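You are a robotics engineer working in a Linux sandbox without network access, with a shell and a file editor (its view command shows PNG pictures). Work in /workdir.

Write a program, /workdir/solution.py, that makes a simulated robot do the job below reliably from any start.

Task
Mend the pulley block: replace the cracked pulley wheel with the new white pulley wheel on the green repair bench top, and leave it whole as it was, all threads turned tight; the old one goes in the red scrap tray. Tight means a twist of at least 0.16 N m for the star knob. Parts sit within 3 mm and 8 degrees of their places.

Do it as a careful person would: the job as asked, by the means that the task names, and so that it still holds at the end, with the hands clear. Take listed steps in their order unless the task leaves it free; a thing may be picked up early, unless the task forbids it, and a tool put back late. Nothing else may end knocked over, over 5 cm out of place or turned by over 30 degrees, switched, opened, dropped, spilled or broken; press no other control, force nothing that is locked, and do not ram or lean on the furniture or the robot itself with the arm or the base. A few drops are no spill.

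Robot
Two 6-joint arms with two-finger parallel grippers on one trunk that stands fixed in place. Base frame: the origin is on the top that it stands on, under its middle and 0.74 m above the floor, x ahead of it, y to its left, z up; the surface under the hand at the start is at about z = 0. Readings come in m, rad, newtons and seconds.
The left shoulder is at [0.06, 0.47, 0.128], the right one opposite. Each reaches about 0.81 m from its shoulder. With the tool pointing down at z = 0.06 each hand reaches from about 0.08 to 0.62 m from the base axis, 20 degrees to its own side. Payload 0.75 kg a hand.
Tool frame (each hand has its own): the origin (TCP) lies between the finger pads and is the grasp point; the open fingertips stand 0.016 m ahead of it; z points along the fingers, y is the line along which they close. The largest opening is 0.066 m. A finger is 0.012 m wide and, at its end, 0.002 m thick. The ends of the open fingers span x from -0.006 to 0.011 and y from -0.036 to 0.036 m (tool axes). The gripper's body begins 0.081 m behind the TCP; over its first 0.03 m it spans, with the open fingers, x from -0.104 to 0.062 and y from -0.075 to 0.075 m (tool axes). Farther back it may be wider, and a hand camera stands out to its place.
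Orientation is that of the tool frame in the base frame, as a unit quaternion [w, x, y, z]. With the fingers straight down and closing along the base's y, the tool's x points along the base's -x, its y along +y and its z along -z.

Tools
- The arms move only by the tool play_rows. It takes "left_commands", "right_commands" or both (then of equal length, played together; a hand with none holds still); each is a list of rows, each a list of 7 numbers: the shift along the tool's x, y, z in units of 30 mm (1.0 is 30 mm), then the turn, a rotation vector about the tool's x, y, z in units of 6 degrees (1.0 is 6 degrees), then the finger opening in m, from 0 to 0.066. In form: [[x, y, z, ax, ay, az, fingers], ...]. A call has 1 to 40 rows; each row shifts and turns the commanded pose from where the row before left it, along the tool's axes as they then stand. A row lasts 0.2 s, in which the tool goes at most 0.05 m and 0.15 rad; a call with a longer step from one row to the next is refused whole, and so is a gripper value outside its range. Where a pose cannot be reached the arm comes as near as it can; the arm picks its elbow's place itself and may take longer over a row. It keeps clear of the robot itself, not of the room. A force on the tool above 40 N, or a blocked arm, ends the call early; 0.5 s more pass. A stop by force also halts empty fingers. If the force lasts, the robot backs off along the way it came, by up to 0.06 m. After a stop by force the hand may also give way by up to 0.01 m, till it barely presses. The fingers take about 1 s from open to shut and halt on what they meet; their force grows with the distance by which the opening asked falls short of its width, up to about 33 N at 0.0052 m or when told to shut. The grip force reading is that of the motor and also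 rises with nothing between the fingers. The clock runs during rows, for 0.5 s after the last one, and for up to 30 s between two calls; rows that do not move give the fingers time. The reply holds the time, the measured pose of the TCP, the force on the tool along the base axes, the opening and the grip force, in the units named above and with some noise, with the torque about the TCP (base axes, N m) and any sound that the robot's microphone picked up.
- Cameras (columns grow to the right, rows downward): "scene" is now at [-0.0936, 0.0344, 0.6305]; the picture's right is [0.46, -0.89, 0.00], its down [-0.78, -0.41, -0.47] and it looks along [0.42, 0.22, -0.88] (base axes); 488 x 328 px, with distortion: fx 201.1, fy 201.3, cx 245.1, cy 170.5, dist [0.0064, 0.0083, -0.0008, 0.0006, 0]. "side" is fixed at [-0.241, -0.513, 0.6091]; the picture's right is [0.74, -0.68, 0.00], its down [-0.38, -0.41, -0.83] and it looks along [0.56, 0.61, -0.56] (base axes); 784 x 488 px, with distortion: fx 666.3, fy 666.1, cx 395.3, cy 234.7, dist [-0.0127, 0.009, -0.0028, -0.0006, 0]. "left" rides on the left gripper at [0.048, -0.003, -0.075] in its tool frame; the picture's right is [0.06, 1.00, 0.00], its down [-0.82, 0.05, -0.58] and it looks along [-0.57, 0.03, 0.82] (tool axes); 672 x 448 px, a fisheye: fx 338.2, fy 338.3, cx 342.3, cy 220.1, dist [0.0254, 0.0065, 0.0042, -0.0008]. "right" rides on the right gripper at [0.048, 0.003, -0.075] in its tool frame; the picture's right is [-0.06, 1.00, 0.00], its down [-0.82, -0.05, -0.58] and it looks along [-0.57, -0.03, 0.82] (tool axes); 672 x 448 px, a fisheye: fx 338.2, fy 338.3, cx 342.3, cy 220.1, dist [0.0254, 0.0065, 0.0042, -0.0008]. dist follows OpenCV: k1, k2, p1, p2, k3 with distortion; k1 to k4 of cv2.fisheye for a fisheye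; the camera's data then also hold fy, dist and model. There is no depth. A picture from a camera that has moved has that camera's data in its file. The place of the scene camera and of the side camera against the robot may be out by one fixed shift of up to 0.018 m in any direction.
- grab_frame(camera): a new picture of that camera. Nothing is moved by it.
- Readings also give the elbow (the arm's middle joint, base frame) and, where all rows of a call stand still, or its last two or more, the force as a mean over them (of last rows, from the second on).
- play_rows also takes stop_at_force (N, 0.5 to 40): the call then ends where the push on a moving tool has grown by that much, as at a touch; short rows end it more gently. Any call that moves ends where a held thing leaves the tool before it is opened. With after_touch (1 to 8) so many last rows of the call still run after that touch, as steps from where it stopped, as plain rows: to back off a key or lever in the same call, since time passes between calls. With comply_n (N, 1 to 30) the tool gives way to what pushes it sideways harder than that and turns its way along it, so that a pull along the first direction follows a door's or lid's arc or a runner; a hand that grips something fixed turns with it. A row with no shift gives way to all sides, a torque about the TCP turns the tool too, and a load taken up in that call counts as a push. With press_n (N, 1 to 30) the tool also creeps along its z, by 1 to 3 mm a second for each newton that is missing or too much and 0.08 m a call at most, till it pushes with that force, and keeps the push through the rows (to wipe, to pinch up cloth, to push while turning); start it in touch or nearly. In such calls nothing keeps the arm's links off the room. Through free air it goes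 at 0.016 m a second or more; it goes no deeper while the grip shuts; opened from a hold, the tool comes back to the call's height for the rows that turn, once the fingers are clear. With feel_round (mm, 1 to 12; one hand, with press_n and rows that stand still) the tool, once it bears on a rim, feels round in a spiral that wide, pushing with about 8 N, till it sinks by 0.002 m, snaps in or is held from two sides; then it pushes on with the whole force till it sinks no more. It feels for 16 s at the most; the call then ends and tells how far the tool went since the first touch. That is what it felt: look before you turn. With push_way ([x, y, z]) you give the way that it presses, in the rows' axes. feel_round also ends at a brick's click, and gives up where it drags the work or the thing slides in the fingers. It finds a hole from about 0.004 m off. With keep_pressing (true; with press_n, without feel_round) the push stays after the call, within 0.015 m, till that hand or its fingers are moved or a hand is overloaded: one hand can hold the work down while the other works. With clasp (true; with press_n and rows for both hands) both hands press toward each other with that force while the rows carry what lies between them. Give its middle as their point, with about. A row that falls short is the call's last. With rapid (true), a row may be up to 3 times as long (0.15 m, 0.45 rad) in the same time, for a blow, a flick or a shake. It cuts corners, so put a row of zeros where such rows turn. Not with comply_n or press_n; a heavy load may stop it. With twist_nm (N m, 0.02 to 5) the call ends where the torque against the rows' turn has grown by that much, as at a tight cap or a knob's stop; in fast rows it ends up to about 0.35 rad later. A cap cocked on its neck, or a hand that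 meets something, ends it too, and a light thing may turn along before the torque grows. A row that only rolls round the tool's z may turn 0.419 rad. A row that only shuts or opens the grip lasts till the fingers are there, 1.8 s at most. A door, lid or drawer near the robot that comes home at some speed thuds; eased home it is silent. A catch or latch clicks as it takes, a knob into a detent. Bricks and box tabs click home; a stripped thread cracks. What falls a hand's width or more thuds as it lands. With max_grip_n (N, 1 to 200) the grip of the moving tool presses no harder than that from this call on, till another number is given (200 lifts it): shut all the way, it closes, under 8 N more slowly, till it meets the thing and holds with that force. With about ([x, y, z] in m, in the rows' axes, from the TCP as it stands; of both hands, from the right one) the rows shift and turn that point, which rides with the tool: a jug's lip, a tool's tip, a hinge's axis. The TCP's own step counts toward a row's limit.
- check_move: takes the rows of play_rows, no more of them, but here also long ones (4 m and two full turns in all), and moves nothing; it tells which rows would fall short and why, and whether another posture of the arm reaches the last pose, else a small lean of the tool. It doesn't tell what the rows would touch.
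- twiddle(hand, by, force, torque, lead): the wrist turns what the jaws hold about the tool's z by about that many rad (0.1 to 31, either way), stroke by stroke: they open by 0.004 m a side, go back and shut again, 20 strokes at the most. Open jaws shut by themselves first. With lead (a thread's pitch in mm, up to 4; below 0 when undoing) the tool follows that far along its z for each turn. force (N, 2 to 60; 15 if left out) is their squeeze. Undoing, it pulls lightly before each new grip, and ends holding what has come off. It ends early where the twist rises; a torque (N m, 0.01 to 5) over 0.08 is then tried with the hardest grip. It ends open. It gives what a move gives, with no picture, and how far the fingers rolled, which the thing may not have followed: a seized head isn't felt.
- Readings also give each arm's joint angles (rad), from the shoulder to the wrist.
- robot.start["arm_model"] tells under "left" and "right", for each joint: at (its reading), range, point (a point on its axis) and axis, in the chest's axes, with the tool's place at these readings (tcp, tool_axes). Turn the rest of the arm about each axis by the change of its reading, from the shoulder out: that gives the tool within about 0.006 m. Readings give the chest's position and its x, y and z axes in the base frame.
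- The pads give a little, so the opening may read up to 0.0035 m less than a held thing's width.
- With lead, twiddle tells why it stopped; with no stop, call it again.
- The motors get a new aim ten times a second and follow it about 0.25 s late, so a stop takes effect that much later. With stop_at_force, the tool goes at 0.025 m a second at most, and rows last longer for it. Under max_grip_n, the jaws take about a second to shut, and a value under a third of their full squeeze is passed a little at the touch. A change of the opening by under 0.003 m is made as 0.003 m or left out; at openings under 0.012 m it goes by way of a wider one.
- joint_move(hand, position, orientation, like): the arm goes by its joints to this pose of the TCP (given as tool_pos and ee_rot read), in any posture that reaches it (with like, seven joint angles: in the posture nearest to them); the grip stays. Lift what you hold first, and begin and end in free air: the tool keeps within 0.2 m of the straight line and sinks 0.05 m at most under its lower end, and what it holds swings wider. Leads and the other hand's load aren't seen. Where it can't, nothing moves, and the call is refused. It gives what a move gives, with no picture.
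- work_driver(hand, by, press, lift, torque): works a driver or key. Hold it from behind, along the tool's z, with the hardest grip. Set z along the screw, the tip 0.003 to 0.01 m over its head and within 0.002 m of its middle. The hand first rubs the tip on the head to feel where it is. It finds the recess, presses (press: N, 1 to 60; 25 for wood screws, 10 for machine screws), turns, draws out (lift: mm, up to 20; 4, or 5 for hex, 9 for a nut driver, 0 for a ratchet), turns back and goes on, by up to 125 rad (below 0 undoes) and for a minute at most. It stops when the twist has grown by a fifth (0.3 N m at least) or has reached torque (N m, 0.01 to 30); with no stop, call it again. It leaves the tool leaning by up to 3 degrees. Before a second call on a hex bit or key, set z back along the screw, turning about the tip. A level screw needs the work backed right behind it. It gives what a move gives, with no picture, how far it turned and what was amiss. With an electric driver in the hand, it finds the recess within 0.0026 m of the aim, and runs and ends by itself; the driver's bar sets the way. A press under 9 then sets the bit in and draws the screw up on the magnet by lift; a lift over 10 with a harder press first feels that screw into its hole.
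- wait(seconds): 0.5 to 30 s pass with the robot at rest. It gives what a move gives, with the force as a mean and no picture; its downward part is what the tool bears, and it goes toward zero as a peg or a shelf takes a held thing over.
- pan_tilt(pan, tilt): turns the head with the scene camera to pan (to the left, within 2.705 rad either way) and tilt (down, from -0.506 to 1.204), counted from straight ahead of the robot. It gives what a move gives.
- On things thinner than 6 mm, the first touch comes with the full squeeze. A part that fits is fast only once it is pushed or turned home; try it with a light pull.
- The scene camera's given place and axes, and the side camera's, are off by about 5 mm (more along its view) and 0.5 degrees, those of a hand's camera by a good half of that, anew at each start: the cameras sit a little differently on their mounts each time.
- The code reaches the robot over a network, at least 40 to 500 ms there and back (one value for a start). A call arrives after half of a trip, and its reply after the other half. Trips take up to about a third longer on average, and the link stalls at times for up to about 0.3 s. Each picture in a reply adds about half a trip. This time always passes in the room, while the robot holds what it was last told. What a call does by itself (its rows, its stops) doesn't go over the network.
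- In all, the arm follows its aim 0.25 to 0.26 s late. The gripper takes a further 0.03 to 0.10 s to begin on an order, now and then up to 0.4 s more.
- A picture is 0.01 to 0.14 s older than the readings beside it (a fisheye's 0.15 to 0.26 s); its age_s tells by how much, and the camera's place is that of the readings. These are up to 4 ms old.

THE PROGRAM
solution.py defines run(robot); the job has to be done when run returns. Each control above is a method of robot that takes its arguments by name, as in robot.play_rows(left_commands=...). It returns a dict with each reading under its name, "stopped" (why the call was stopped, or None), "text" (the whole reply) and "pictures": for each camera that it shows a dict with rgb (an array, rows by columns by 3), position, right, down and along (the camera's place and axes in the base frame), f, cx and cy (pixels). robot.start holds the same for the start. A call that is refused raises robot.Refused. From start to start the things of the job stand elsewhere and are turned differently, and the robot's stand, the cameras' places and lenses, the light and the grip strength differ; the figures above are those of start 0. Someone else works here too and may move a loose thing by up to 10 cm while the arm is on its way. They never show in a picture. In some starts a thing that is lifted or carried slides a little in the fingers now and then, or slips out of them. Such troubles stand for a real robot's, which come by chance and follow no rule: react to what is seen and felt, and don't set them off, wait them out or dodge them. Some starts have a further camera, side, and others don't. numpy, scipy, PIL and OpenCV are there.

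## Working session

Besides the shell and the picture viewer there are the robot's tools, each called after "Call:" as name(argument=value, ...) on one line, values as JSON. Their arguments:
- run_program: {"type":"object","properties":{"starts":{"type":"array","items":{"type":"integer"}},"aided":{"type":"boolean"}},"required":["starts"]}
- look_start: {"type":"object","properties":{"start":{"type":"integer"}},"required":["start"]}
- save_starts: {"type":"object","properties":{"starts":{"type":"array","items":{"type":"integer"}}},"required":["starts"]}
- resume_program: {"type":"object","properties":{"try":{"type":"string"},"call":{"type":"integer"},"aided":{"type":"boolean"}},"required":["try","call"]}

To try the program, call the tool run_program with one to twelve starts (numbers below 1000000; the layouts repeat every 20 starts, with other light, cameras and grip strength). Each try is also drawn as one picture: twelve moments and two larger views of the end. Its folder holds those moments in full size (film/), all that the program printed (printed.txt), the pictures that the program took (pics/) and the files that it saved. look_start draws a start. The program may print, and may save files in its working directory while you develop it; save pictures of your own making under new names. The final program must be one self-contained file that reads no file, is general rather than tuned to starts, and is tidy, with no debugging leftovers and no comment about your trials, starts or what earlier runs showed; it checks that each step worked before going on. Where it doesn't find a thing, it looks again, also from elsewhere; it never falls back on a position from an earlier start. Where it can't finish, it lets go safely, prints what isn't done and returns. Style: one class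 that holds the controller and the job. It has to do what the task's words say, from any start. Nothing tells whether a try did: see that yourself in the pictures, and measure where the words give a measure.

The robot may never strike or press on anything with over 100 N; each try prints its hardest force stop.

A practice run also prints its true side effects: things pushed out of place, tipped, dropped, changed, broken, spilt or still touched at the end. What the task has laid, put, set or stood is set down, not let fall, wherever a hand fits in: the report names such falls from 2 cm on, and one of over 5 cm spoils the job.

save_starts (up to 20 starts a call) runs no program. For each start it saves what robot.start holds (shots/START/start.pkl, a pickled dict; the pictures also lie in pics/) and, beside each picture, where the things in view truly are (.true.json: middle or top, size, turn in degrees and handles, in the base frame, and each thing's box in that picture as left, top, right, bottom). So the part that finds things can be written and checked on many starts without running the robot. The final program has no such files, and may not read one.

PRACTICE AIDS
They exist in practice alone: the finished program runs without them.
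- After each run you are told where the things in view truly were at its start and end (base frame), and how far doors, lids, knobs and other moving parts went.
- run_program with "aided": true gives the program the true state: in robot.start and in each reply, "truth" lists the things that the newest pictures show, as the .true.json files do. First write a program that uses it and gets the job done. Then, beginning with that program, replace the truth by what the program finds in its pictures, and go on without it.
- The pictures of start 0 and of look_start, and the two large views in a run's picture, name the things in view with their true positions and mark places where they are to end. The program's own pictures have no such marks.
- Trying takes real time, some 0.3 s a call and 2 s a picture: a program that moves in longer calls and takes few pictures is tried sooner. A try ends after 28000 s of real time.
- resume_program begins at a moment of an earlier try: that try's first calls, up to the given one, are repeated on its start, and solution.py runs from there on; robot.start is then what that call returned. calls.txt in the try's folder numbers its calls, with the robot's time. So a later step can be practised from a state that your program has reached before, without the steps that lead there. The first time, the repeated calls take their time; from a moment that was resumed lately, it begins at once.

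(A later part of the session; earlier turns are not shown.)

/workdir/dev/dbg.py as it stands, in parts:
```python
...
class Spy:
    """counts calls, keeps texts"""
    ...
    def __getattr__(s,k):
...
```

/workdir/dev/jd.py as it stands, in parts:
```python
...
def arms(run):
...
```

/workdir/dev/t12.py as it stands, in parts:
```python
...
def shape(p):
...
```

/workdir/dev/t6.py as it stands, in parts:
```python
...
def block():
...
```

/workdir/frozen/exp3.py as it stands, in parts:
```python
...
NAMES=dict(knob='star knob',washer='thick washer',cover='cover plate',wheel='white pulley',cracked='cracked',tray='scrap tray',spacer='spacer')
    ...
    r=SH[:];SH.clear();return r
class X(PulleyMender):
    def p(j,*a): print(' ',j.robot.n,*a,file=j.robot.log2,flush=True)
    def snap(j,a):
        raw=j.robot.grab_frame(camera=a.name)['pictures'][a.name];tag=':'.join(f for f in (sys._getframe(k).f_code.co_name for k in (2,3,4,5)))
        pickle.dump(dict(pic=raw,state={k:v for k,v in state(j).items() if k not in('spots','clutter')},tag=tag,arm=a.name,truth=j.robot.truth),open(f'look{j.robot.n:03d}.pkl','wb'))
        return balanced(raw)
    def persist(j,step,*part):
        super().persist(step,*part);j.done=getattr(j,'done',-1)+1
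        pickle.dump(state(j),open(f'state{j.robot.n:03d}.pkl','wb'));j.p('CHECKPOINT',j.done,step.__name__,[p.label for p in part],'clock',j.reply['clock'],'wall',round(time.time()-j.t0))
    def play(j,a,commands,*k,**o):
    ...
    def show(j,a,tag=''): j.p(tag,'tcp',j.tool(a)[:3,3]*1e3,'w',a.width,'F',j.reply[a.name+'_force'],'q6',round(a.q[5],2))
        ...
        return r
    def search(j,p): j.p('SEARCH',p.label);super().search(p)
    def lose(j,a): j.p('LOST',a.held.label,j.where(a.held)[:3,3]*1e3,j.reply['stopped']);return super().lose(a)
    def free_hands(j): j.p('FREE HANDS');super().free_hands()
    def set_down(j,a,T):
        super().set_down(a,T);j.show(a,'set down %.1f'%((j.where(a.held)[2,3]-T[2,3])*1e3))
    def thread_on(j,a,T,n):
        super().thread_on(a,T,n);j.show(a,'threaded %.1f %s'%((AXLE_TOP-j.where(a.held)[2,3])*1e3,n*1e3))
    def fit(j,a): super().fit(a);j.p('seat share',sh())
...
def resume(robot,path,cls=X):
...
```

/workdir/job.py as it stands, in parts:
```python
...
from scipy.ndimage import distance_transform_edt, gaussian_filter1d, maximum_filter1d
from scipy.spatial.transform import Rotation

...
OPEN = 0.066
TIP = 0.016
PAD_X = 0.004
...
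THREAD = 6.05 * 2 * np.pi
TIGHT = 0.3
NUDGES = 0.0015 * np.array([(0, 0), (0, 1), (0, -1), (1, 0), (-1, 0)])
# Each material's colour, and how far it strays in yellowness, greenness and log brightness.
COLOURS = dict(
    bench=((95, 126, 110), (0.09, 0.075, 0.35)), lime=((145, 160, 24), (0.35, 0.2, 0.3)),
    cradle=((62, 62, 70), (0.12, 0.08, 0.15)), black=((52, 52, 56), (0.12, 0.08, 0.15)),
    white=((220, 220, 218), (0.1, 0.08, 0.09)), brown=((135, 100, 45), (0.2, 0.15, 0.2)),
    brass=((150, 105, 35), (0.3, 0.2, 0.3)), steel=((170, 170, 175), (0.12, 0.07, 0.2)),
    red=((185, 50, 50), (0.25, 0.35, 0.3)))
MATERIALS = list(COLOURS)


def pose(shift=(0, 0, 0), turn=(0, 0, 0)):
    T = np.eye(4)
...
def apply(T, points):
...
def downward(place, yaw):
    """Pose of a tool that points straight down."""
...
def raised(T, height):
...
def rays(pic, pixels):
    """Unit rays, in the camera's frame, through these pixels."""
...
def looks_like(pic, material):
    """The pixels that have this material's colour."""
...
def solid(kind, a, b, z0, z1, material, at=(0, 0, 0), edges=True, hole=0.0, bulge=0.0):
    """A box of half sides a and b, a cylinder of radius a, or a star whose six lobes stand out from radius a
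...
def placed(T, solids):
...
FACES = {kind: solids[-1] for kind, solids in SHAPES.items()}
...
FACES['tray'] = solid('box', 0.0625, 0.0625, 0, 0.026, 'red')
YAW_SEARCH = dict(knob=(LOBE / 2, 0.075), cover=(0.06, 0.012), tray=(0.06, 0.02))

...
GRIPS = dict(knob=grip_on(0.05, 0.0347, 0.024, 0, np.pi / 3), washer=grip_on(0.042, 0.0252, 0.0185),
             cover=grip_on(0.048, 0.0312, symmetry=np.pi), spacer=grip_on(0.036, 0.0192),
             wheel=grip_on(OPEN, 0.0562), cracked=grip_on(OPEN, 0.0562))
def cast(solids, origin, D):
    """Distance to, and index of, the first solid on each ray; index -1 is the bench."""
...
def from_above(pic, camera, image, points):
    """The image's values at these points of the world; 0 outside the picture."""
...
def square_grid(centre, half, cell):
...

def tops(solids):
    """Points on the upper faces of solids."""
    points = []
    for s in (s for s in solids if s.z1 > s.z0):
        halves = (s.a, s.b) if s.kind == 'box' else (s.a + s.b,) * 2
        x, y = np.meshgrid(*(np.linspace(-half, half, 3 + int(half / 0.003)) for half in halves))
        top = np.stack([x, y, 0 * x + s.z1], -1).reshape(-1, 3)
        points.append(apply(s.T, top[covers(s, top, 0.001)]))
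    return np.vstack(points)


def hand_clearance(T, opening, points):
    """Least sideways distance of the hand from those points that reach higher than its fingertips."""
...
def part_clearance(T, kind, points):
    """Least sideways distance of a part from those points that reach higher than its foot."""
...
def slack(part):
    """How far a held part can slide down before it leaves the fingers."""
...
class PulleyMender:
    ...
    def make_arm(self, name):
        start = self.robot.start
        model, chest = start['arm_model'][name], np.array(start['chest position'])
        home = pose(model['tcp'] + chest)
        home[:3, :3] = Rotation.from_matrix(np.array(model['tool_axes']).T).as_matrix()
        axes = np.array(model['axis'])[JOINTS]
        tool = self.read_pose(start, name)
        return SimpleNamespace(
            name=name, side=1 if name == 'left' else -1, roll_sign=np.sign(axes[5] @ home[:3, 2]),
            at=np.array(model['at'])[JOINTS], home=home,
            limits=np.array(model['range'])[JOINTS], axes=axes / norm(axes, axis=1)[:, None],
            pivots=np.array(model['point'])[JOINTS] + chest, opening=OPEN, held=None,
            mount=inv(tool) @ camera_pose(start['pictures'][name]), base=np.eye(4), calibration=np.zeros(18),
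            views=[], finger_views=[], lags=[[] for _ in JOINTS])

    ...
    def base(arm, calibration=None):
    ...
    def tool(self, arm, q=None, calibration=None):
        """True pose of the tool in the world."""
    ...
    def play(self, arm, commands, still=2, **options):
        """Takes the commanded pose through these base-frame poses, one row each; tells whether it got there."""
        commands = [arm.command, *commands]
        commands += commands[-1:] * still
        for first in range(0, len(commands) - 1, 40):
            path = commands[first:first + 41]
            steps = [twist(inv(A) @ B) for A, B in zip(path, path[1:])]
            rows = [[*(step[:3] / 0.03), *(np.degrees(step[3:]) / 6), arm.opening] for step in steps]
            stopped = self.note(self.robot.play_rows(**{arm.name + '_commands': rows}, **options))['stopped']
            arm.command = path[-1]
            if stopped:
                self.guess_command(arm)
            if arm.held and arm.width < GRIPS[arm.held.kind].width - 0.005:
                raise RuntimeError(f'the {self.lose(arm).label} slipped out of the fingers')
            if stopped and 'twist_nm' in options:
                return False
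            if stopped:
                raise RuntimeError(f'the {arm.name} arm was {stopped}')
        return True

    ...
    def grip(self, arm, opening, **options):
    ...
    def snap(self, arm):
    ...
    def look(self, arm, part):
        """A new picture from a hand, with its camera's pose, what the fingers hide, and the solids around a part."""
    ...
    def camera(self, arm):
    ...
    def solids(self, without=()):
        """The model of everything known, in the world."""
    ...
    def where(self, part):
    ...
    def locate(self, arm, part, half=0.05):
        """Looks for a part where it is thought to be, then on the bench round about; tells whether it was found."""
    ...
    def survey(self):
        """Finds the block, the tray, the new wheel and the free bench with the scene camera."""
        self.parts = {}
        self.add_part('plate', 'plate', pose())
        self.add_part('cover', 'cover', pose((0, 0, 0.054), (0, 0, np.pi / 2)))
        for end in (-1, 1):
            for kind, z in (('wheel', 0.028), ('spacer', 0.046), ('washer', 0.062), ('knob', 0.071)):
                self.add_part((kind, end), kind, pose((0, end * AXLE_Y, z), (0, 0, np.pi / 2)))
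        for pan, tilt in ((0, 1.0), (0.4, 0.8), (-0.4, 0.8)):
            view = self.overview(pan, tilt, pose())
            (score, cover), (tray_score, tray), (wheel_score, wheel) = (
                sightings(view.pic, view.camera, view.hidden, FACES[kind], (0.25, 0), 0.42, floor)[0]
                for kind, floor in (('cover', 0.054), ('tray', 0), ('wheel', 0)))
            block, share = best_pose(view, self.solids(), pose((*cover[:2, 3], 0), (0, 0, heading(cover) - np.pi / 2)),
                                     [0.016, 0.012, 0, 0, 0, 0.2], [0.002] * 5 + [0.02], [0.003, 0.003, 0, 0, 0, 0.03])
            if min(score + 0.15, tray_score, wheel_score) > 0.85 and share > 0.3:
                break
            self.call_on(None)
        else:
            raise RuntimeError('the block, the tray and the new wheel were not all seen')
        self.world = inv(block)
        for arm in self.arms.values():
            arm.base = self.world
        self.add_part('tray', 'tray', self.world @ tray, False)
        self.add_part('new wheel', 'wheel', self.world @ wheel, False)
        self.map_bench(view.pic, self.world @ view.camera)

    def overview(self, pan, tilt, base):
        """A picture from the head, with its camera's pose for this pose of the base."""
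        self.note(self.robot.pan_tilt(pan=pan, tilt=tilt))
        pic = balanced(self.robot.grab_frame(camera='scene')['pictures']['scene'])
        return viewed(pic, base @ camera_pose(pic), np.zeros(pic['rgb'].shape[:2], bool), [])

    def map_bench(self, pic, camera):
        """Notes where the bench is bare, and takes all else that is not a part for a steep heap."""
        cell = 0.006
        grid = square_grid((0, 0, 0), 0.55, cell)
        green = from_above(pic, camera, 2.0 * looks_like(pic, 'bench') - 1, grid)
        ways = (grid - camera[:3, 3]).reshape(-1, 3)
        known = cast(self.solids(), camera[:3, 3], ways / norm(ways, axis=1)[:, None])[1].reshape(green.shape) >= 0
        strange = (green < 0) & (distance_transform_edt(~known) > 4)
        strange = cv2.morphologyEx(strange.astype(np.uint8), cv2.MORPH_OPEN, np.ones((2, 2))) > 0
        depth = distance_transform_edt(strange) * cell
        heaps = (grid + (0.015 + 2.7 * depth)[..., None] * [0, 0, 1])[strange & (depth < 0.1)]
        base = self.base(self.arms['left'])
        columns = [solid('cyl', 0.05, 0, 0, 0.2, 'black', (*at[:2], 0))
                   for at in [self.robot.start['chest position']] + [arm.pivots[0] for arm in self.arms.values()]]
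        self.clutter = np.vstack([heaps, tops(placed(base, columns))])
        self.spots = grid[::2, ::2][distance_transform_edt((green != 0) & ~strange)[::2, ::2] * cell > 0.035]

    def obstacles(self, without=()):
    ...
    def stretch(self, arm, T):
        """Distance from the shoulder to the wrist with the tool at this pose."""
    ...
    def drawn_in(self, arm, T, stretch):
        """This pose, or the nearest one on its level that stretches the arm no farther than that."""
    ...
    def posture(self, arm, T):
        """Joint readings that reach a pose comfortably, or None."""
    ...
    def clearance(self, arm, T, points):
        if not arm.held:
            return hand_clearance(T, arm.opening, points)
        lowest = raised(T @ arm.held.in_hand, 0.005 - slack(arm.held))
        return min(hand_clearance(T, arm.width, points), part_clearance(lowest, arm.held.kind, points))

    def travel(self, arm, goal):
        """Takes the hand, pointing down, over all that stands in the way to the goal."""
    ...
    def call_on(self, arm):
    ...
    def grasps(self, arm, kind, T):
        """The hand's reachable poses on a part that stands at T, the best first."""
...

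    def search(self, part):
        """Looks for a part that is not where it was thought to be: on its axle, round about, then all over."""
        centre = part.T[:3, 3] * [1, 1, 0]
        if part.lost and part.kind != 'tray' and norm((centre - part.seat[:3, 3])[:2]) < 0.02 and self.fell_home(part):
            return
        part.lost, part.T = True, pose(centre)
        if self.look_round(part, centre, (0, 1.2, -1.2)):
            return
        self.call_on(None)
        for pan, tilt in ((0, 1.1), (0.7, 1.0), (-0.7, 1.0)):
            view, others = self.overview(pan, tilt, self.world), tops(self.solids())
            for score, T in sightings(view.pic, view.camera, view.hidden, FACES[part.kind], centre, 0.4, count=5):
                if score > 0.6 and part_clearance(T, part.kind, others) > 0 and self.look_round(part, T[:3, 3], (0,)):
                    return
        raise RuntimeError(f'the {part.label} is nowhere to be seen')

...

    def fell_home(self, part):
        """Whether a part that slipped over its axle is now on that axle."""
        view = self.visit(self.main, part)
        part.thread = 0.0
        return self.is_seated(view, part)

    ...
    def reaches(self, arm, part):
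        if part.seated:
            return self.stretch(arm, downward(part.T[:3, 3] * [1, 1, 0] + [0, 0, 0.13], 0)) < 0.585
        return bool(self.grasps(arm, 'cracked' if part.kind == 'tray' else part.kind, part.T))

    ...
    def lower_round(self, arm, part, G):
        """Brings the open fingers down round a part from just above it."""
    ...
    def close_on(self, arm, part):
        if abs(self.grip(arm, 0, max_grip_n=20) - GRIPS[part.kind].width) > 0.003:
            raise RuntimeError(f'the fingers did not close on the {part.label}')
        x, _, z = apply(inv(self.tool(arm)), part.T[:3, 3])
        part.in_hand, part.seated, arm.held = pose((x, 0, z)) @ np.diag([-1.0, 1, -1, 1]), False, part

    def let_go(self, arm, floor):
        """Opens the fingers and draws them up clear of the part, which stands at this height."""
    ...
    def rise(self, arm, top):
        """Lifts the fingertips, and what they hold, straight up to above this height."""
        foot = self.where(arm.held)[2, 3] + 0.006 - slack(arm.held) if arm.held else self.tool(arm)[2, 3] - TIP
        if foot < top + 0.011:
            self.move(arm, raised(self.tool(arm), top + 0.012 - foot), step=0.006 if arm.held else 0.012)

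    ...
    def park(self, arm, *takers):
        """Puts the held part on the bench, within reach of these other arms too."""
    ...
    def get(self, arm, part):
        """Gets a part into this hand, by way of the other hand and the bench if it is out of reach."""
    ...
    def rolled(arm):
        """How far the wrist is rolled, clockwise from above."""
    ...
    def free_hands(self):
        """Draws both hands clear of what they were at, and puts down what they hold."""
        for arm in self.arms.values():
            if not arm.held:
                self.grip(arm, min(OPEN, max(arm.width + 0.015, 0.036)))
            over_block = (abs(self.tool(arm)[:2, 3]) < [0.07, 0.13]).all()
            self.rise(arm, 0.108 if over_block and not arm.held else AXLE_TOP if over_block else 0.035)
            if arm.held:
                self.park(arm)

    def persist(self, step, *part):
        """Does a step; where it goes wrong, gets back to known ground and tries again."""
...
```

View /workdir/view/a.png

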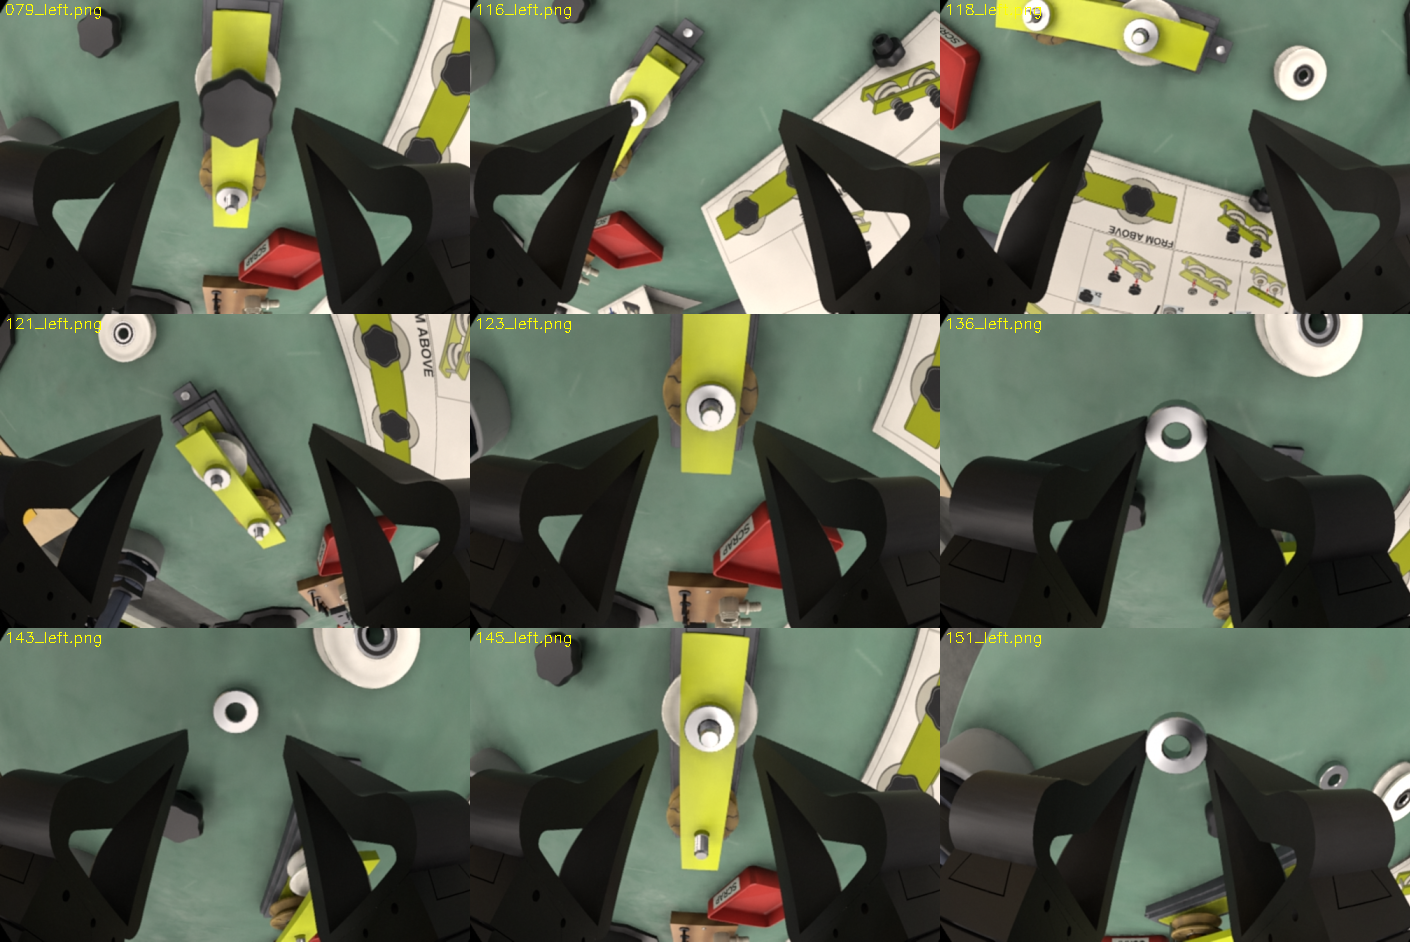

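```bash
cd /workdir
cp job.py dev/job_v7.py; python3 - <<'E'
s=open('job.py').read()
def rep(a,b):
    global s
    assert s.count(a)==1,(s.count(a),a)
    s=s.replace(a,b)
rep('''TIGHT = 0.3
''','''TIGHT = 0.3
# How far the hand can lean just above the bench.
LEAN = 0.61
MAP_CELL, MAP_HALF = 0.006, 0.55
''')
rep('''YAW_SEARCH = ''','''# Plain bodies for the parts' silhouettes from any side; the last solid of each is the one to grip.
BODIES = {kind: [SimpleNamespace(**{**vars(face), 'z0': 0, 'hole': 0})] for kind, face in FACES.items()}
BODIES['knob'] = [solid('cyl', 0.0105, 0, 0, 0.014, 'black'), solid('cyl', 0.0187, 0, 0.014, 0.027, 'black')]
FINGERTIPS = [solid('box', 0.0052, OPEN / 2, TIP, TIP, 'black', (PAD_X, 0, 0))]
YAW_SEARCH = ''')
rep('''def tops(solids):''','''def middle(kind):
    """A part's middle in its own frame."""
    return np.array([0, 0, (BODIES[kind][-1].z0 + BODIES[kind][-1].z1) / 2])


def lowest(solids):
    return min(s.T[2, 3] + min(s.z0 * s.T[2, 2], s.z1 * s.T[2, 2])
               - (abs(s.T[2, :2]) @ (s.a, s.b) if s.kind == 'box' else s.a * norm(s.T[2, :2])) for s in solids)


def stood_up(T, kind):
    """The upright pose that has the same middle from above, and the same lowest point, as this one."""
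    return pose((*apply(T, middle(kind))[:2], lowest(placed(T, BODIES[kind]))), (0, 0, np.arctan2(T[1, 0], T[0, 0])))


def add_clues(view, kind, bare):
    """Notes for each pixel whether it speaks for a part (1), against it (-1) or tells nothing (0): the robot
    hides it, or what was there before may have the part's colour too."""
    rows, columns = view.hidden.shape
    material, eye = MATERIALS[FACES[kind].material], view.camera[:3, 3]
    grid = np.mgrid[1:rows:3, 1:columns:3][::-1]
    view.rays = rays(view.pic, grid.reshape(2, -1).T) @ view.camera[:3, :3].T
    view.depth, who = cast(view.solids, eye, view.rays)
    cell = np.rint((eye + view.rays * view.depth[:, None])[:, :2] / MAP_CELL).astype(int) + len(bare) // 2
    alike = np.array([MATERIALS[s.material] in ALIKE[material] for s in view.solids])
    doubtful = np.where(who < 0, ~bare[tuple(cell.clip(0, len(bare) - 1).T)], alike[who]).reshape(grid.shape[1:])
    doubtful = cv2.dilate(cv2.resize(doubtful.astype(np.uint8), (columns, rows)), np.ones((7, 7))) > 0
    view.clues = np.where(looks_like(view.pic, material), ~doubtful, -1) * ~view.hidden
    return view


def likely_places(views, kind, centre, half):
    """The places near the centre where all views leave room for a blob of a part's colour and size, best first."""
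    size, layers = FACES[kind].a, []
    cell, heights = 0.001 + size / 15, np.arange(0.004, 0.1, 0.006)
    grid = square_grid((*centre[:2], 0), half + size, cell)
    for z in heights:
        clues = np.array([from_above(view.pic, view.camera, view.clues, grid + (0, 0, z)) for view in views])
        hull = clues.clip(0).mean(0) * (clues.min(0) > -0.5)
        near, wide = (cv2.GaussianBlur(hull, (0, 0), k * size / cell, borderType=0) for k in (0.7, 1.5))
        layers.append((near - wide) * (1 - z))
    best, height, places = np.max(layers, 0), heights[np.argmax(layers, 0)], []
    while len(places) < 3 and best.max() > 0.04:
        peak = np.unravel_index(best.argmax(), best.shape)
        places.append(grid[peak] + (0, 0, height[peak]))
        best[norm(grid - grid[peak], axis=-1) < size + 0.02] = 0
    return places


def climb(score, x, steps):
    """The best parameters that ever smaller steps along their axes lead to."""
    best = score(x)
    for scale in (1, 0.5, 0.25):
        for _ in range(10):
            start = best
            for move in np.vstack([np.diag(steps), -np.diag(steps)]) * scale:
                tried = score(x + move)
                if tried > best:
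                    x, best = x + move, tried
            if best == start:
                break
    return x


def lying_pose(views, kind, place):
    """The pose, upright or not, in which a part's silhouettes fit the views best there, and how well they do."""
    windows = []
    for view in views:
        eye, clues = view.camera[:3, 3], view.clues[1::3, 1::3].ravel()
        near = (norm(np.cross(view.rays, place - eye), axis=1) < 0.012 + 1.5 * FACES[kind].a) & (clues != 0)
        windows.append((eye, view.rays[near], view.depth[near], clues[near] > 0))

    def posed(x):
        return pose(place + x[:3], (0, 0, x[3])) @ pose(turn=(0, x[4], 0)) @ pose(turn=(x[5], 0, 0)) @ pose(-middle(kind))

    def overlap(x):
        body, both, either = placed(posed(x), BODIES[kind]), 0, 60
        for eye, ways, depth, own in windows:
            distance, who = cast(body, eye, ways)
            shown = (who >= 0) & (distance < depth + 0.003)
            both, either = both + (shown & own).sum(), either + (shown | own).sum()
        return both / either

    def merit(x):
        support = 0.2 - cast(views[0].solids, (place + x[:3]) * [1, 1, 0] + [0, 0, 0.2], np.array([[0, 0, -1.0]]))[0][0]
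        return overlap(x) - 10 * np.clip(abs(lowest(placed(posed(x), BODIES[kind])) - support) - 0.002, 0, 0.01)

    steps, fits = np.array([0.003, 0.003, 0.004, *[min(0.2, 0.005 / FACES[kind].a)] * 2, 0.2]), []
    for tilt in np.radians([0, 60, 90, 180] if kind == 'knob' else [0, 40, 90]):
        start = max((np.array([0, 0, 0, yaw, 0, tilt]) for yaw in np.radians(np.arange(0, 360, 15))), key=overlap)
        fits.append(climb(overlap, start, steps))
    x = max(fits, key=merit)
    if kind != 'knob' and posed(x)[2, 2] < 0:
        x[5] += np.pi
    return posed(x), overlap(x)


def tops(solids):''')
rep('''MATERIALS = list(COLOURS)
''','''MATERIALS = list(COLOURS)
ALIKE = {material: group for group in (('cradle', 'black', 'white', 'steel'), ('brown', 'brass'), ('lime',), ('red',))
         for material in group}
''')
rep('''        arm.opening, held=None''' if False else '''opening=OPEN, held=None,
''','''opening=OPEN, held=None, hold=0.0,
''')
rep('''            if arm.held and arm.width < GRIPS[arm.held.kind].width - 0.005:''','''            if arm.held and arm.width < arm.hold - 0.005:''')
rep('''        x, _, z = apply(inv(self.tool(arm)), part.T[:3, 3])
        part.in_hand, part.seated, arm.held = pose((x, 0, z)) @ np.diag([-1.0, 1, -1, 1]), False, part
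''','''        x, _, z = apply(inv(self.tool(arm)), part.T[:3, 3])
        part.in_hand, part.seated = pose((x, 0, z)) @ np.diag([-1.0, 1, -1, 1]), False
        arm.held, arm.hold = part, GRIPS[part.kind].width
''')
rep('''        lowest = raised(T @ arm.held.in_hand, 0.005 - slack(arm.held))
        return min(hand_clearance(T, arm.width, points), part_clearance(lowest, arm.held.kind, points))
''','''        sunk = raised(stood_up(T @ arm.held.in_hand, arm.held.kind), 0.005 - slack(arm.held))
        return min(hand_clearance(T, arm.width, points), part_clearance(sunk, arm.held.kind, points))
''')
rep('''        foot = self.where(arm.held)[2, 3] + 0.006 - slack(arm.held) if arm.held else self.tool(arm)[2, 3] - TIP
''','''        foot = self.where(arm.held)[2, 3] + 0.006 - slack(arm.held) if arm.held else self.tool(arm)[2, 3] - TIP
''')
rep('''        cell = 0.006
        grid = square_grid((0, 0, 0), 0.55, cell)
''','''        grid = square_grid((0, 0, 0), MAP_HALF, MAP_CELL)
''')
rep("distance_transform_edt(strange) * cell","distance_transform_edt(strange) * MAP_CELL")
rep('''        self.spots = grid[::2, ::2][distance_transform_edt((green != 0) & ~strange)[::2, ::2] * cell > 0.035]
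''','''        self.bare = (green != 0) & ~strange
        self.spots = grid[::2, ::2][distance_transform_edt(self.bare)[::2, ::2] * MAP_CELL > 0.035]
''')
rep('''        for pan, tilt in ((0, 1.0), (0.4, 0.8), (-0.4, 0.8)):
            view = self.overview(pan, tilt, pose())''','''        self.call_on(None)
        for pan, tilt in ((0, 1.0), (0.4, 0.8), (-0.4, 0.8)):
            view = self.overview(pan, tilt, pose())''')
rep('''                break
            self.call_on(None)
        else:
            raise RuntimeError('the block, the tray''','''                break
        else:
            raise RuntimeError('the block, the tray''')
rep("np.zeros(pic['rgb'].shape[:2], bool), [])","np.zeros(pic['rgb'].shape[:2], bool), [])")
a=s.index("    def search(self, part):");b=s.index("    def fell_home(self, part):")
s=s[:a]+'''    # ---- stray parts ----

    def search(self, part):
        """Finds a part that is not where it was thought to be, and sees that it stands where it can be taken."""
        if part.lost and part.kind != 'tray' and norm((part.T - part.seat)[:2, 3]) < 0.03 and self.fell_home(part):
            return
        for _ in range(5):
            part.lost = True
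            arm = self.find(part)
            if self.stands_free(arm, part):
                return
            self.pick_stray(arm, part)
            self.tip_out(arm)
        raise RuntimeError(f'the {part.label} does not come to stand on the bench')

    def nearer_arm(self, place):
        return min(self.arms.values(), key=lambda arm: self.stretch(arm, downward(place, 0)) - 0.1 * (arm is self.main))

    def look_round(self, part, place):
        """Views of a place from up to three sides."""
        arm, points, views = self.nearer_arm(place), self.obstacles(), []
        self.call_on(arm)
        arm.opening = arm.opening if arm.held else OPEN
        x, y, _ = place - apply(self.base(arm), arm.pivots[0])
        for turn in np.array([-1.2, 0, 1.2]) * np.sign(self.rolled(arm) or 1):
            for z in (0.125, 0.15, 0.19):
                T = self.drawn_in(arm, downward((*place[:2], z), np.arctan2(y, x) + turn) @ pose((0.045, 0, 0)), 0.58)
                if self.posture(arm, T) is not None and self.clearance(arm, raised(T, -0.015), points) > 0.012:
                    self.travel(arm, T)
                    views.append(add_clues(self.look(arm, part), part.kind, self.bare))
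                    break
        return views

    def lookouts(self, part):
        """Views in which to seek a part: from where it was, from the head, then from all round the block."""
        yield part.T[:3, 3], self.look_round(part, part.T[:3, 3]), 0.25
        self.call_on(None)
        view = self.overview(0, 1.1, self.world)
        view.solids = self.solids()
        yield np.array([0, 0, 1.0]), [add_clues(view, part.kind, self.bare)], 0.45
        for place in np.array([(0, 0, 0), (0.08, 0.2, 0), (-0.1, 0.2, 0), (-0.1, -0.15, 0), (0.08, -0.15, 0)]):
            yield place, self.look_round(part, place), 0.25

    def find(self, part):
        """Finds the pose, upright or not, in which a part lies; gives the arm that has looked at it."""
        for centre, views, half in self.lookouts(part):
            for place in likely_places(views, part.kind, centre, half) if views else []:
                arm, close = self.nearer_arm(place), views
                if norm(place - centre * [1, 1, 0]) > 0.025 or len(views) < 2:
                    close = self.look_round(part, place)
                for place in likely_places(close, part.kind, place, 0.04)[:1] if len(close) > 1 else []:
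                    T, overlap = lying_pose(close, part.kind, place)
                    if overlap > 0.5:
                        part.T = T
                        return arm
        raise RuntimeError(f'the {part.label} is nowhere to be seen')

    def stands_free(self, arm, part):
        """Whether a part that was found stands upright on the bench, with room for the hand."""
        T = stood_up(part.T, part.kind)
        if part.kind != 'tray':
            options = self.grasps(arm, part.kind, T)[:1]
            room = [hand_clearance(G, GRIPS[part.kind].opening, self.obstacles()) for G in options]
            if part.T[2, 2] < 0.9 or T[2, 3] > 0.007 or max(room, default=0) < 0.004:
                return False
        lying, part.T = part.T, raised(T, -T[2, 3])
        self.call_on(arm)
        if self.locate(arm, part, 0.01):
            return True
        if part.kind == 'tray':
            raise RuntimeError('the tray is not seen clearly')
        part.T = lying
        return False

    def pick_stray(self, arm, part):
        """Takes a part however it lies, the hand leaning so that it can be stood up afterwards."""
        centre, axis = apply(part.T, middle(part.kind)), part.T[:3, 2]
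        floor, points = max(stood_up(part.T, part.kind)[2, 3], 0), self.obstacles()
        points = points[norm((points - centre)[:, :2], axis=1) > 0.009]
        way, count = (part.T[:3, 0], 2) if part.kind == 'cover' else (axis, 4 if abs(axis[2]) < 0.94 else 12)
        opening, options = min(GRIPS[part.kind].opening + 0.004, OPEN), []
        for yaw in np.arctan2(way[1], way[0]) + np.arange(count) * 2 * np.pi / count:
            for lean in np.linspace(-LEAN, LEAN, 5):
                G = downward(centre, yaw) @ pose(turn=(0, lean, 0)) @ pose((-PAD_X, 0, -0.006))
                G = raised(G, max(floor + 0.002 - lowest(placed(G, FINGERTIPS)), 0))
                if self.posture(arm, G) is not None and self.posture(arm, raised(G, 0.05)) is not None:
                    askew = max(np.arccos(-axis @ G[:3, 2]), 0.8) + 0.2 * abs(lean) + abs(axis @ G[:3, 1])
                    options.append((min(hand_clearance(G, opening, points), 0.008) - 0.003 * askew, G))
        if not options:
            raise RuntimeError(f'the {part.label} is out of reach')
        G = max(options, key=lambda option: option[0])[1]
        self.call_on(arm)
        arm.opening = opening
        self.travel(arm, raised(G, 0.05))
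        self.lower_round(arm, part, G)
        if self.grip(arm, 0, max_grip_n=20) < 0.006:
            raise RuntimeError(f'the fingers did not close on the {part.label}')
        part.in_hand = inv(self.tool(arm)) @ part.T
        arm.held, arm.hold = part, min(arm.width, GRIPS[part.kind].width)
        self.move(arm, raised(G, 0.045), step=0.008)

    def tip_out(self, arm):
        """Puts a stray part down on open bench, as nearly upright as the hand can lean."""
        part, points = arm.held, self.obstacles()
        spans = norm((self.spots - apply(self.base(arm), arm.pivots[0]))[:, :2], axis=1)
        spots = self.spots[(spans > 0.25) & (spans < 0.47)]
        room = KDTree(points[:, :2]).query(spots[:, :2])[0]
        spot = spots[(room.clip(0, 0.13) - 0.1 * norm(spots, axis=1)).argmax()]
        options = []
        for yaw in np.arange(12) * np.pi / 6:
            G = downward(spot, yaw)
            axis = (G @ part.in_hand)[:3, 2]
            hinge = np.cross(axis, (0, 0, 1)) + 1e-9
            G = pose(turn=hinge / norm(hinge) * min(np.arccos(axis[2].clip(-1, 1)), LEAN)) @ G
            body = placed(G @ part.in_hand, BODIES[part.kind])
            G = pose(spot - apply(body[0].T, middle(part.kind)) * [1, 1, 0]) @ G
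            G = raised(G, -min(lowest(body), lowest(placed(G, FINGERTIPS)) - 0.002))
            q = self.posture(arm, G)
            if q is not None and self.posture(arm, raised(G, 0.05)) is not None:
                room = min(hand_clearance(G, OPEN, points),
                           part_clearance(stood_up(G @ part.in_hand, part.kind), part.kind, points))
                options.append((min(room, 0.03) - 0.003 * abs(q[5]), G))
        if not options:
            raise RuntimeError('there is no room on the bench')
        G = max(options, key=lambda option: option[0])[1]
        self.call_on(arm)
        self.travel(arm, raised(G, 0.05))
        self.move(arm, raised(G, 0.008), step=0.012)
        self.move(arm, G, step=0.004, learn=False)
        part.T, arm.held = pose(spot), None
        self.grip(arm, min(arm.width + 0.02, OPEN))
        self.move(arm, raised(G, 0.05), step=0.012)

'''+s[b:]
rep('''from scipy.spatial.transform''','''from scipy.spatial import KDTree
from scipy.spatial.transform''')
rep('''            if arm.held:
                self.park(arm)

    def persist''','''            if arm.held:
                (self.tip_out if arm.held.lost else self.park)(arm)

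    def persist''')
rep('''        if part.seated:
            self.get(self.main, part)
''','''        if part.spot is not None:
            self.get(self.main, part)
''')
open('job.py','w').write(s)
E
python3 -c "import job"; grep -n "part.spot\|\.spot " job.py
```

```text
1182:                if p.spot is not None and p is not part]
1186:        order = norm(self.spots - (0 if part.spot is None else part.spot[:3, 3]), axis=1).argsort()
1423:        part.spot = None
1647:            old.spot = self.free_spot(old, [self.main, self.helper])
1649:            new.spot = self.free_spot(new, [self.helper, self.main])
1651:            self.parts[name].spot = self.free_spot(self.parts[name], [self.main])
1654:        if part.spot is not None:
```

```bash
cd /workdir; cat > dev/drop.py <<'E'
"""practice only: opens the fingers in mid-carry to exercise the recovery"""
from exp3 import *
class Dropper(Spy):
    plan=None;origin=None
    def play_rows(s,**a):
        key=next(k for k in a if 'commands' in k);rows=a[key];arm=s.j.arms[key[:-9]]
        if s.plan is not None and s.origin is not None and arm.held and s.armed():
            T=arm.command
            for k,r in enumerate(rows):
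                T=T@pose(np.array(r[:3])*0.03,np.radians(np.array(r[3:6])*6))
                if norm(T[:3,3]-s.origin)>s.plan:
                    s.j.p('DROP',arm.held.label,round(s.plan*1e3));s.plan=None;w=min(0.066,arm.width+0.009)
                    a[key]=[list(r) for r in rows[:k]]+[[*r[:6],w] for r in (list(rows[k:k+2])+[[0]*7]*3)[:3]]
                    r=dict(Spy.__getattr__(s,'play_rows')(**a));r['stopped']='stopped: the held thing left the tool (test)';r[key[:-9]+'_width']=0.0
                    return r
        return Spy.__getattr__(s,'play_rows')(**a)
    def armed(s):
        names=[sys._getframe(k).f_code.co_name for k in range(2,9)]
        return ('rise' in names or 'travel' in names) and 'rest' not in names
class D(X):
    def close_on(j,a,p):
        super().close_on(a,p);j.robot.origin=a.command[:3,3].copy()
def dsetup(robot,cls=D):
    robot=Dropper(robot);j=cls(robot);j.t0=time.time();robot.j=j;return j
def dresume(robot,path):
    j=resume(robot,path,D);j.robot=Dropper(robot,j.robot.n);j.robot.j=j;return j
def drops(j,which,seed,low=0.035,high=0.07,last=99):
    rng=np.random.default_rng(seed)
    for i,(_,step,part) in list(enumerate(j.steps()))[j.done:last]:
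        j.robot.origin=None;j.robot.plan=rng.uniform(low,high) if i in which else None
        j.persist(step,part)
    j.call_on(None)
E
python3 - <<'E'
s=open('/workdir/dev/exp3.py').read()
s=s.replace('''class X(PulleyMender):
''','''_lp=job.lying_pose;_lk=job.likely_places;J=[]
def lp(views,kind,place):
    t=time.process_time();T,o=_lp(views,kind,place);j=J[0]
    j.p('LYING',kind,'views',len(views),'overlap %.2f'%o,'middle',apply(T,middle(kind))*1e3,'tilt %.0f'%np.degrees(np.arccos(T[2,2])),'az %.0f'%np.degrees(np.arctan2(T[1,2],T[0,2])),'low %.1f'%(stood_up(T,kind)[2,3]*1e3),'cpu %.1f'%(time.process_time()-t),'TRUTH',j.truths(kind));return T,o
def lk(views,kind,c,half):
    r=_lk(views,kind,c,half)
    if half>0.1: J[0].p('places',len(views),np.round(np.array(r)*1e3).tolist())
    return r
job.lying_pose=lp;job.likely_places=lk
class X(PulleyMender):
    def truths(j,kind):
        return [(np.round(apply(j.base(j.main),np.array(t['centre']))*1e3).astype(int).tolist(),t['tilt']) for t in j.robot.truth or [] if NAMES[kind] in t['name'] and 'centre' in t]
    def stands_free(j,a,p): r=super().stands_free(a,p);j.p('stands free',r);return r
    def pick_stray(j,a,p):
        try: super().pick_stray(a,p)
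        finally: j.show(a,'picked stray, lean %.0f'%np.degrees(np.arccos(-j.tool(a)[2,2])))
    def tip_out(j,a):
        super().tip_out(a);j.show(a,'tipped out, lean %.0f'%np.degrees(np.arccos(-j.tool(a)[2,2])))
''')
s=s.replace("    def snap(j,a):\n","    def snap(j,a):\n        J[:]=[j]\n")
s=s.replace("if k not in('spots','clutter')}","if k not in('spots','clutter')}")
s=s.replace('''    def search(j,p): j.p('SEARCH',p.label);super().search(p)''','''    def search(j,p):
        J[:]=[j];j.p('SEARCH',p.label)
        try: super().search(p)
        except RuntimeError as e: j.p('SEARCH FAILED',e,j.truths(p.kind));raise
        j.p('FOUND',p.label,'seated' if p.seated else '',p.T[:3,3]*1e3,j.truths(p.kind))
    def overview(j,*a):
        v=super().overview(*a);pickle.dump(dict(view=v,truth=j.robot.truth),open(f'scene{j.robot.n:03d}.pkl','wb')) if j.robot.n>20 else 0;return v''')
open('/workdir/dev/exp3.py','w').write(s)
E
cp job.py dev/exp3.py dev/drop.py frozen/
cat > solution.py <<'E'
import sys; sys.path[:0]=['/workdir/frozen']
import job
sys.path[1:1]=['/workdir/dev']
from drop import *
def run(robot):
    j=dsetup(robot);j.persist(j.prepare)
    drops(j,range(4),int(abs(robot.start['left_tool_pos'][0])*1e4),0.04,0.07,last=4)
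E
python3 -c "import solution"
```

```text
(no output)
```

Call:
run_program(starts=[70,71,72], aided=true)

```text
start 70: the program crashed; ended at 401 s after 201 calls; force stops 0; side effects: none; picture: runs/024_start70/film.png
truly, at the start (base frame, m): white pulley wheel middle [0.25, 0.101, 0.037], turned -90.0 degrees; white pulley wheel middle [0.363, 0.075, 0.009], turned 56.0 degrees; cover plate middle [0.25, 0.058, 0.058], turned -90.0 degrees; thick washer middle [0.25, 0.101, 0.066], turned -90.0 degrees; thick washer middle [0.25, 0.015, 0.066], turned -90.0 degrees; star knob middle [0.25, 0.101, 0.084], turned -90.0 degrees; star knob middle [0.25, 0.015, 0.084], turned -90.0 degrees; cracked pulley wheel middle [0.25, 0.015, 0.037], turned -90.0 degrees; red scrap tray top [0.186, -0.157, 0.004], turned -114.0 degrees; pulley leaflet middle [0.529, 0.137, 0.133], turned -87.0 degrees; red scrap tray middle [0.186, -0.157, 0.016], turned -114.0 degrees; tap body middle [0.318, -0.312, 0.032], turned -90.0 degrees; axle plate middle [0.25, 0.058, 0.047], turned -90.0 degrees; valve stem middle [0.23, -0.287, 0.041], turned -90.0 degrees; valve stem middle [0.23, -0.332, 0.041], turned -90.0 degrees; black gasket middle [0.23, -0.374, 0.039], turned -90.0 degrees
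truly, at the end (base frame, m): white pulley wheel middle [0.25, 0.1, 0.037], turned -90.0 degrees; white pulley wheel middle [0.364, 0.076, 0.009], turned 56.0 degrees; cover plate middle [0.25, 0.057, 0.058], turned -90.0 degrees; thick washer middle [0.25, 0.1, 0.066], turned -90.0 degrees; thick washer middle [0.25, 0.014, 0.066], turned -90.0 degrees; star knob middle [0.25, 0.1, 0.084], turned -90.0 degrees; star knob middle [0.054, 0.227, 0.018], turned 57.0 degrees; cracked pulley wheel middle [0.25, 0.014, 0.037], turned -90.0 degrees; red scrap tray top [0.186, -0.157, 0.004], turned -114.0 degrees; black gasket middle [0.23, -0.374, 0.039], turned -90.0 degrees; black gasket middle [0.23, -0.416, 0.039], turned -90.0 degrees; tap body middle [0.318, -0.392, 0.032], turned -90.0 degrees; valve stem middle [0.23, -0.332, 0.041], turned -90.0 degrees; tap body middle [0.318, -0.312, 0.032], turned -90.0 degrees; valve stem middle [0.23, -0.287, 0.041], turned -90.0 degrees; red scrap tray middle [0.186, -0.157, 0.016], turned -114.0 degrees
truly, parts that move: yellow welcome box lid flap turns from 90 (shut) to 0 (open) degrees: 0 at the start, 0 to 0 on the way, 0 at the end; yellow welcome box right lid wing turns from 90 (shut) to 0 (open) degrees: 0 at the start, 0 to 0 on the way, 0 at the end; yellow welcome box right back ear turns from 90 (shut) to 0 (open) degrees: 0 at the start, 0 to 0 on the way, 0 at the end
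Trying again, because the knob slipped out of the fingers.
Trying again, because the fingers did not get down round the knob.
Trying again, because the fingers did not get down round the knob.
Trying again, because the knob slipped out of the fingers.
Trying again, because a place is out of reach of the left arm.
Traceback (most recent call last):
  File "solution.py", line 7, in run
    drops(j,range(4),int(abs(robot.start['left_tool_pos'][0])*1e4),0.04,0.07,last=4)
    ~~~~~^^^^^^^^^^^^^^^^^^^^^^^^^^^^^^^^^^^^^^^^^^^^^^^^^^^^^^^^^^^^^^^^^^^^^^^^^^^
  File "/workdir/frozen/drop.py", line 31, in drops
    j.persist(step,part)
    ~~~~~~~~~^^^^^^^^^^^
  File "/workdir/frozen/exp3.py", line 36, in persist
    super().persist(step,*part);j.done=getattr(j,'done',-1)+1
    ~~~~~~~~~~~~~~~^^^^^^^^^^^^
  File "/workdir/frozen/job.py", line 1718, in persist
    raise RuntimeError('that went wrong five times')
RuntimeError: that went wrong five times

start 71: the program crashed; ended at 721 s after 343 calls; force stops 5, the hardest at 54 N; side effects: pb wheel is still touched; picture: runs/024_start71/film.png
truly, at the start (base frame, m): white pulley wheel middle [0.25, 0.151, 0.037], turned -90.0 degrees; white pulley wheel middle [0.132, 0.271, 0.009], turned 166.0 degrees; cover plate middle [0.25, 0.108, 0.058], turned -90.0 degrees; thick washer middle [0.25, 0.151, 0.066], turned -90.0 degrees; thick washer middle [0.25, 0.065, 0.066], turned -90.0 degrees; star knob middle [0.25, 0.151, 0.084], turned -90.0 degrees; star knob middle [0.25, 0.065, 0.084], turned -90.0 degrees; cracked pulley wheel middle [0.25, 0.065, 0.037], turned -90.0 degrees; red scrap tray top [0.303, -0.102, 0.004], turned -100.0 degrees; red scrap tray middle [0.303, -0.102, 0.016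], turned -100.0 degrees; axle plate middle [0.25, 0.108, 0.047], turned -90.0 degrees; valve stem middle [0.23, -0.237, 0.041], turned -90.0 degrees; pulley leaflet middle [0.553, 0.007, 0.133], turned -104.0 degrees; tap body middle [0.318, -0.262, 0.032], turned -90.0 degrees; valve stem middle [0.23, -0.282, 0.041], turned -90.0 degrees; black gasket middle [0.23, -0.324, 0.039], turned -90.0 degrees
truly, at the end (base frame, m): white pulley wheel middle [0.25, 0.15, 0.038], turned -37.0 degrees; white pulley wheel middle [0.132, 0.271, 0.009], turned 166.0 degrees; cover plate middle [0.25, 0.107, 0.059], turned -89.0 degrees; thick washer middle [0.25, 0.15, 0.067], turned -89.0 degrees; thick washer middle [0.25, 0.065, 0.066], turned -90.0 degrees; star knob middle [0.196, 0.16, 0.014], turned 99.0 degrees; star knob middle [0.138, 0.101, 0.014], turned 15.0 degrees; cracked pulley wheel middle [0.251, 0.064, 0.037], turned -88.0 degrees; red scrap tray top [0.303, -0.102, 0.004], turned -100.0 degrees; axle plate middle [0.25, 0.107, 0.047], turned -90.0 degrees; black gasket middle [0.23, -0.366, 0.039], turned -90.0 degrees; black gasket middle [0.23, -0.324, 0.039], turned -90.0 degrees; tap body middle [0.318, -0.342, 0.032], turned -90.0 degrees; valve stem middle [0.23, -0.282, 0.041], turned -90.0 degrees; tap body middle [0.318, -0.262, 0.032], turned -90.0 degrees; valve stem middle [0.23, -0.237, 0.041], turned -90.0 degrees
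Trying again, because the knob slipped out of the fingers.
Trying again, because the left arm was stopped in row 4 (left hand): the force on the tool passed its limit at 47 N (the readings are from after the stop); the commanded pose is now the measured one.
Trying again, because the fingers did not get down round the knob.
Trying again, because the knob does not come to stand on the bench.
Trying again, because the knob slipped out of the fingers.
Trying again, because the left arm was stopped in row 4 (left hand): the force on the tool passed its limit at 48 N (the readings are from after the stop); the commanded pose is now the measured one.
Trying again, because the left arm was stopped in row 3 (left hand): the force on the tool passed its limit at 51 N (the readings are from after the stop); the commanded pose is now the measured one.
Trying again, because the left arm was stopped in row 4 (left hand): the force on the tool passed its limit at 44 N (the readings are from after the stop); the commanded pose is now the measured one.
Trying again, because the left arm was stopped in row 4 (left hand): the force on the tool passed its limit at 54 N (the readings are from after the stop); the commanded pose is now the measured one.
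Traceback (most recent call last):
  File "solution.py", line 7, in run
    drops(j,range(4),int(abs(robot.start['left_tool_pos'][0])*1e4),0.04,0.07,last=4)
    ~~~~~^^^^^^^^^^^^^^^^^^^^^^^^^^^^^^^^^^^^^^^^^^^^^^^^^^^^^^^^^^^^^^^^^^^^^^^^^^^
  File "/workdir/frozen/drop.py", line 31, in drops
    j.persist(step,part)
    ~~~~~~~~~^^^^^^^^^^^
  File "/workdir/frozen/exp3.py", line 36, in persist
    super().persist(step,*part);j.done=getattr(j,'done',-1)+1
    ~~~~~~~~~~~~~~~^^^^^^^^^^^^
  File "/workdir/frozen/job.py", line 1718, in persist
    raise RuntimeError('that went wrong five times')
RuntimeError: that went wrong five times

start 72: the program crashed; ended at 293 s after 145 calls; force stops 0; side effects: none; picture: runs/024_start72/film.png
truly, at the start (base frame, m): white pulley wheel middle [0.25, 0.1, 0.037], turned -90.0 degrees; white pulley wheel middle [0.244, 0.275, 0.009], turned -13.0 degrees; cover plate middle [0.25, 0.057, 0.058], turned -90.0 degrees; thick washer middle [0.25, 0.1, 0.066], turned -90.0 degrees; thick washer middle [0.25, 0.014, 0.066], turned -90.0 degrees; star knob middle [0.25, 0.1, 0.084], turned -90.0 degrees; star knob middle [0.25, 0.014, 0.084], turned -90.0 degrees; cracked pulley wheel middle [0.25, 0.015, 0.037], turned -90.0 degrees; red scrap tray top [0.182, -0.147, 0.004], turned -70.0 degrees; axle plate middle [0.25, 0.057, 0.047], turned -90.0 degrees; red scrap tray middle [0.182, -0.147, 0.016], turned -70.0 degrees; valve stem middle [0.23, -0.288, 0.041], turned -90.0 degrees; tap body middle [0.318, -0.312, 0.032], turned -90.0 degrees; valve stem middle [0.23, -0.333, 0.041], turned -90.0 degrees; pulley leaflet middle [0.595, -0.051, 0.133], turned -92.0 degrees; black gasket middle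 [0.23, -0.374, 0.039], turned -90.0 degrees
truly, at the end (base frame, m): white pulley wheel middle [0.25, 0.1, 0.037], turned -90.0 degrees; white pulley wheel middle [0.244, 0.275, 0.009], turned -13.0 degrees; cover plate middle [0.25, 0.057, 0.058], turned -90.0 degrees; thick washer middle [0.25, 0.1, 0.066], turned -90.0 degrees; thick washer middle [0.25, 0.014, 0.066], turned -90.0 degrees; star knob middle [0.25, 0.101, 0.084], turned -90.0 degrees; star knob middle [0.109, -0.023, 0.016], turned 151.0 degrees; cracked pulley wheel middle [0.25, 0.015, 0.037], turned -90.0 degrees; red scrap tray top [0.182, -0.147, 0.004], turned -70.0 degrees; axle plate middle [0.25, 0.058, 0.047], turned -90.0 degrees; black gasket middle [0.23, -0.374, 0.039], turned -90.0 degrees; black gasket middle [0.23, -0.416, 0.039], turned -90.0 degrees; tap body middle [0.318, -0.392, 0.032], turned -90.0 degrees; valve stem middle [0.23, -0.333, 0.041], turned -90.0 degrees; tap body middle [0.318, -0.312, 0.032], turned -90.0 degrees; valve stem middle [0.23, -0.288, 0.041], turned -90.0 degrees
truly, parts that move: yellow welcome box lid flap turns from 90 (shut) to 0 (open) degrees: 0 at the start, 0 to 0 on the way, 0 at the end; yellow welcome box right lid wing turns from 90 (shut) to 0 (open) degrees: 0 at the start, 0 to 0 on the way, 0 at the end; yellow welcome box right back ear turns from 90 (shut) to 0 (open) degrees: 0 at the start, 0 to 0 on the way, 0 at the end
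Trying again, because a knob does not come off.
Trying again, because the knob slipped out of the fingers.
Trying again, because the fingers did not get down round the knob.
Trying again, because a place is out of reach of the left arm.
Trying again, because a place is out of reach of the left arm.
Traceback (most recent call last):
  File "solution.py", line 7, in run
    drops(j,range(4),int(abs(robot.start['left_tool_pos'][0])*1e4),0.04,0.07,last=4)
    ~~~~~^^^^^^^^^^^^^^^^^^^^^^^^^^^^^^^^^^^^^^^^^^^^^^^^^^^^^^^^^^^^^^^^^^^^^^^^^^^
  File "/workdir/frozen/drop.py", line 31, in drops
    j.persist(step,part)
    ~~~~~~~~~^^^^^^^^^^^
  File "/workdir/frozen/exp3.py", line 36, in persist
    super().persist(step,*part);j.done=getattr(j,'done',-1)+1
    ~~~~~~~~~~~~~~~^^^^^^^^^^^^
  File "/workdir/frozen/job.py", line 1718, in persist
    raise RuntimeError('that went wrong five times')
RuntimeError: that went wrong five times
```

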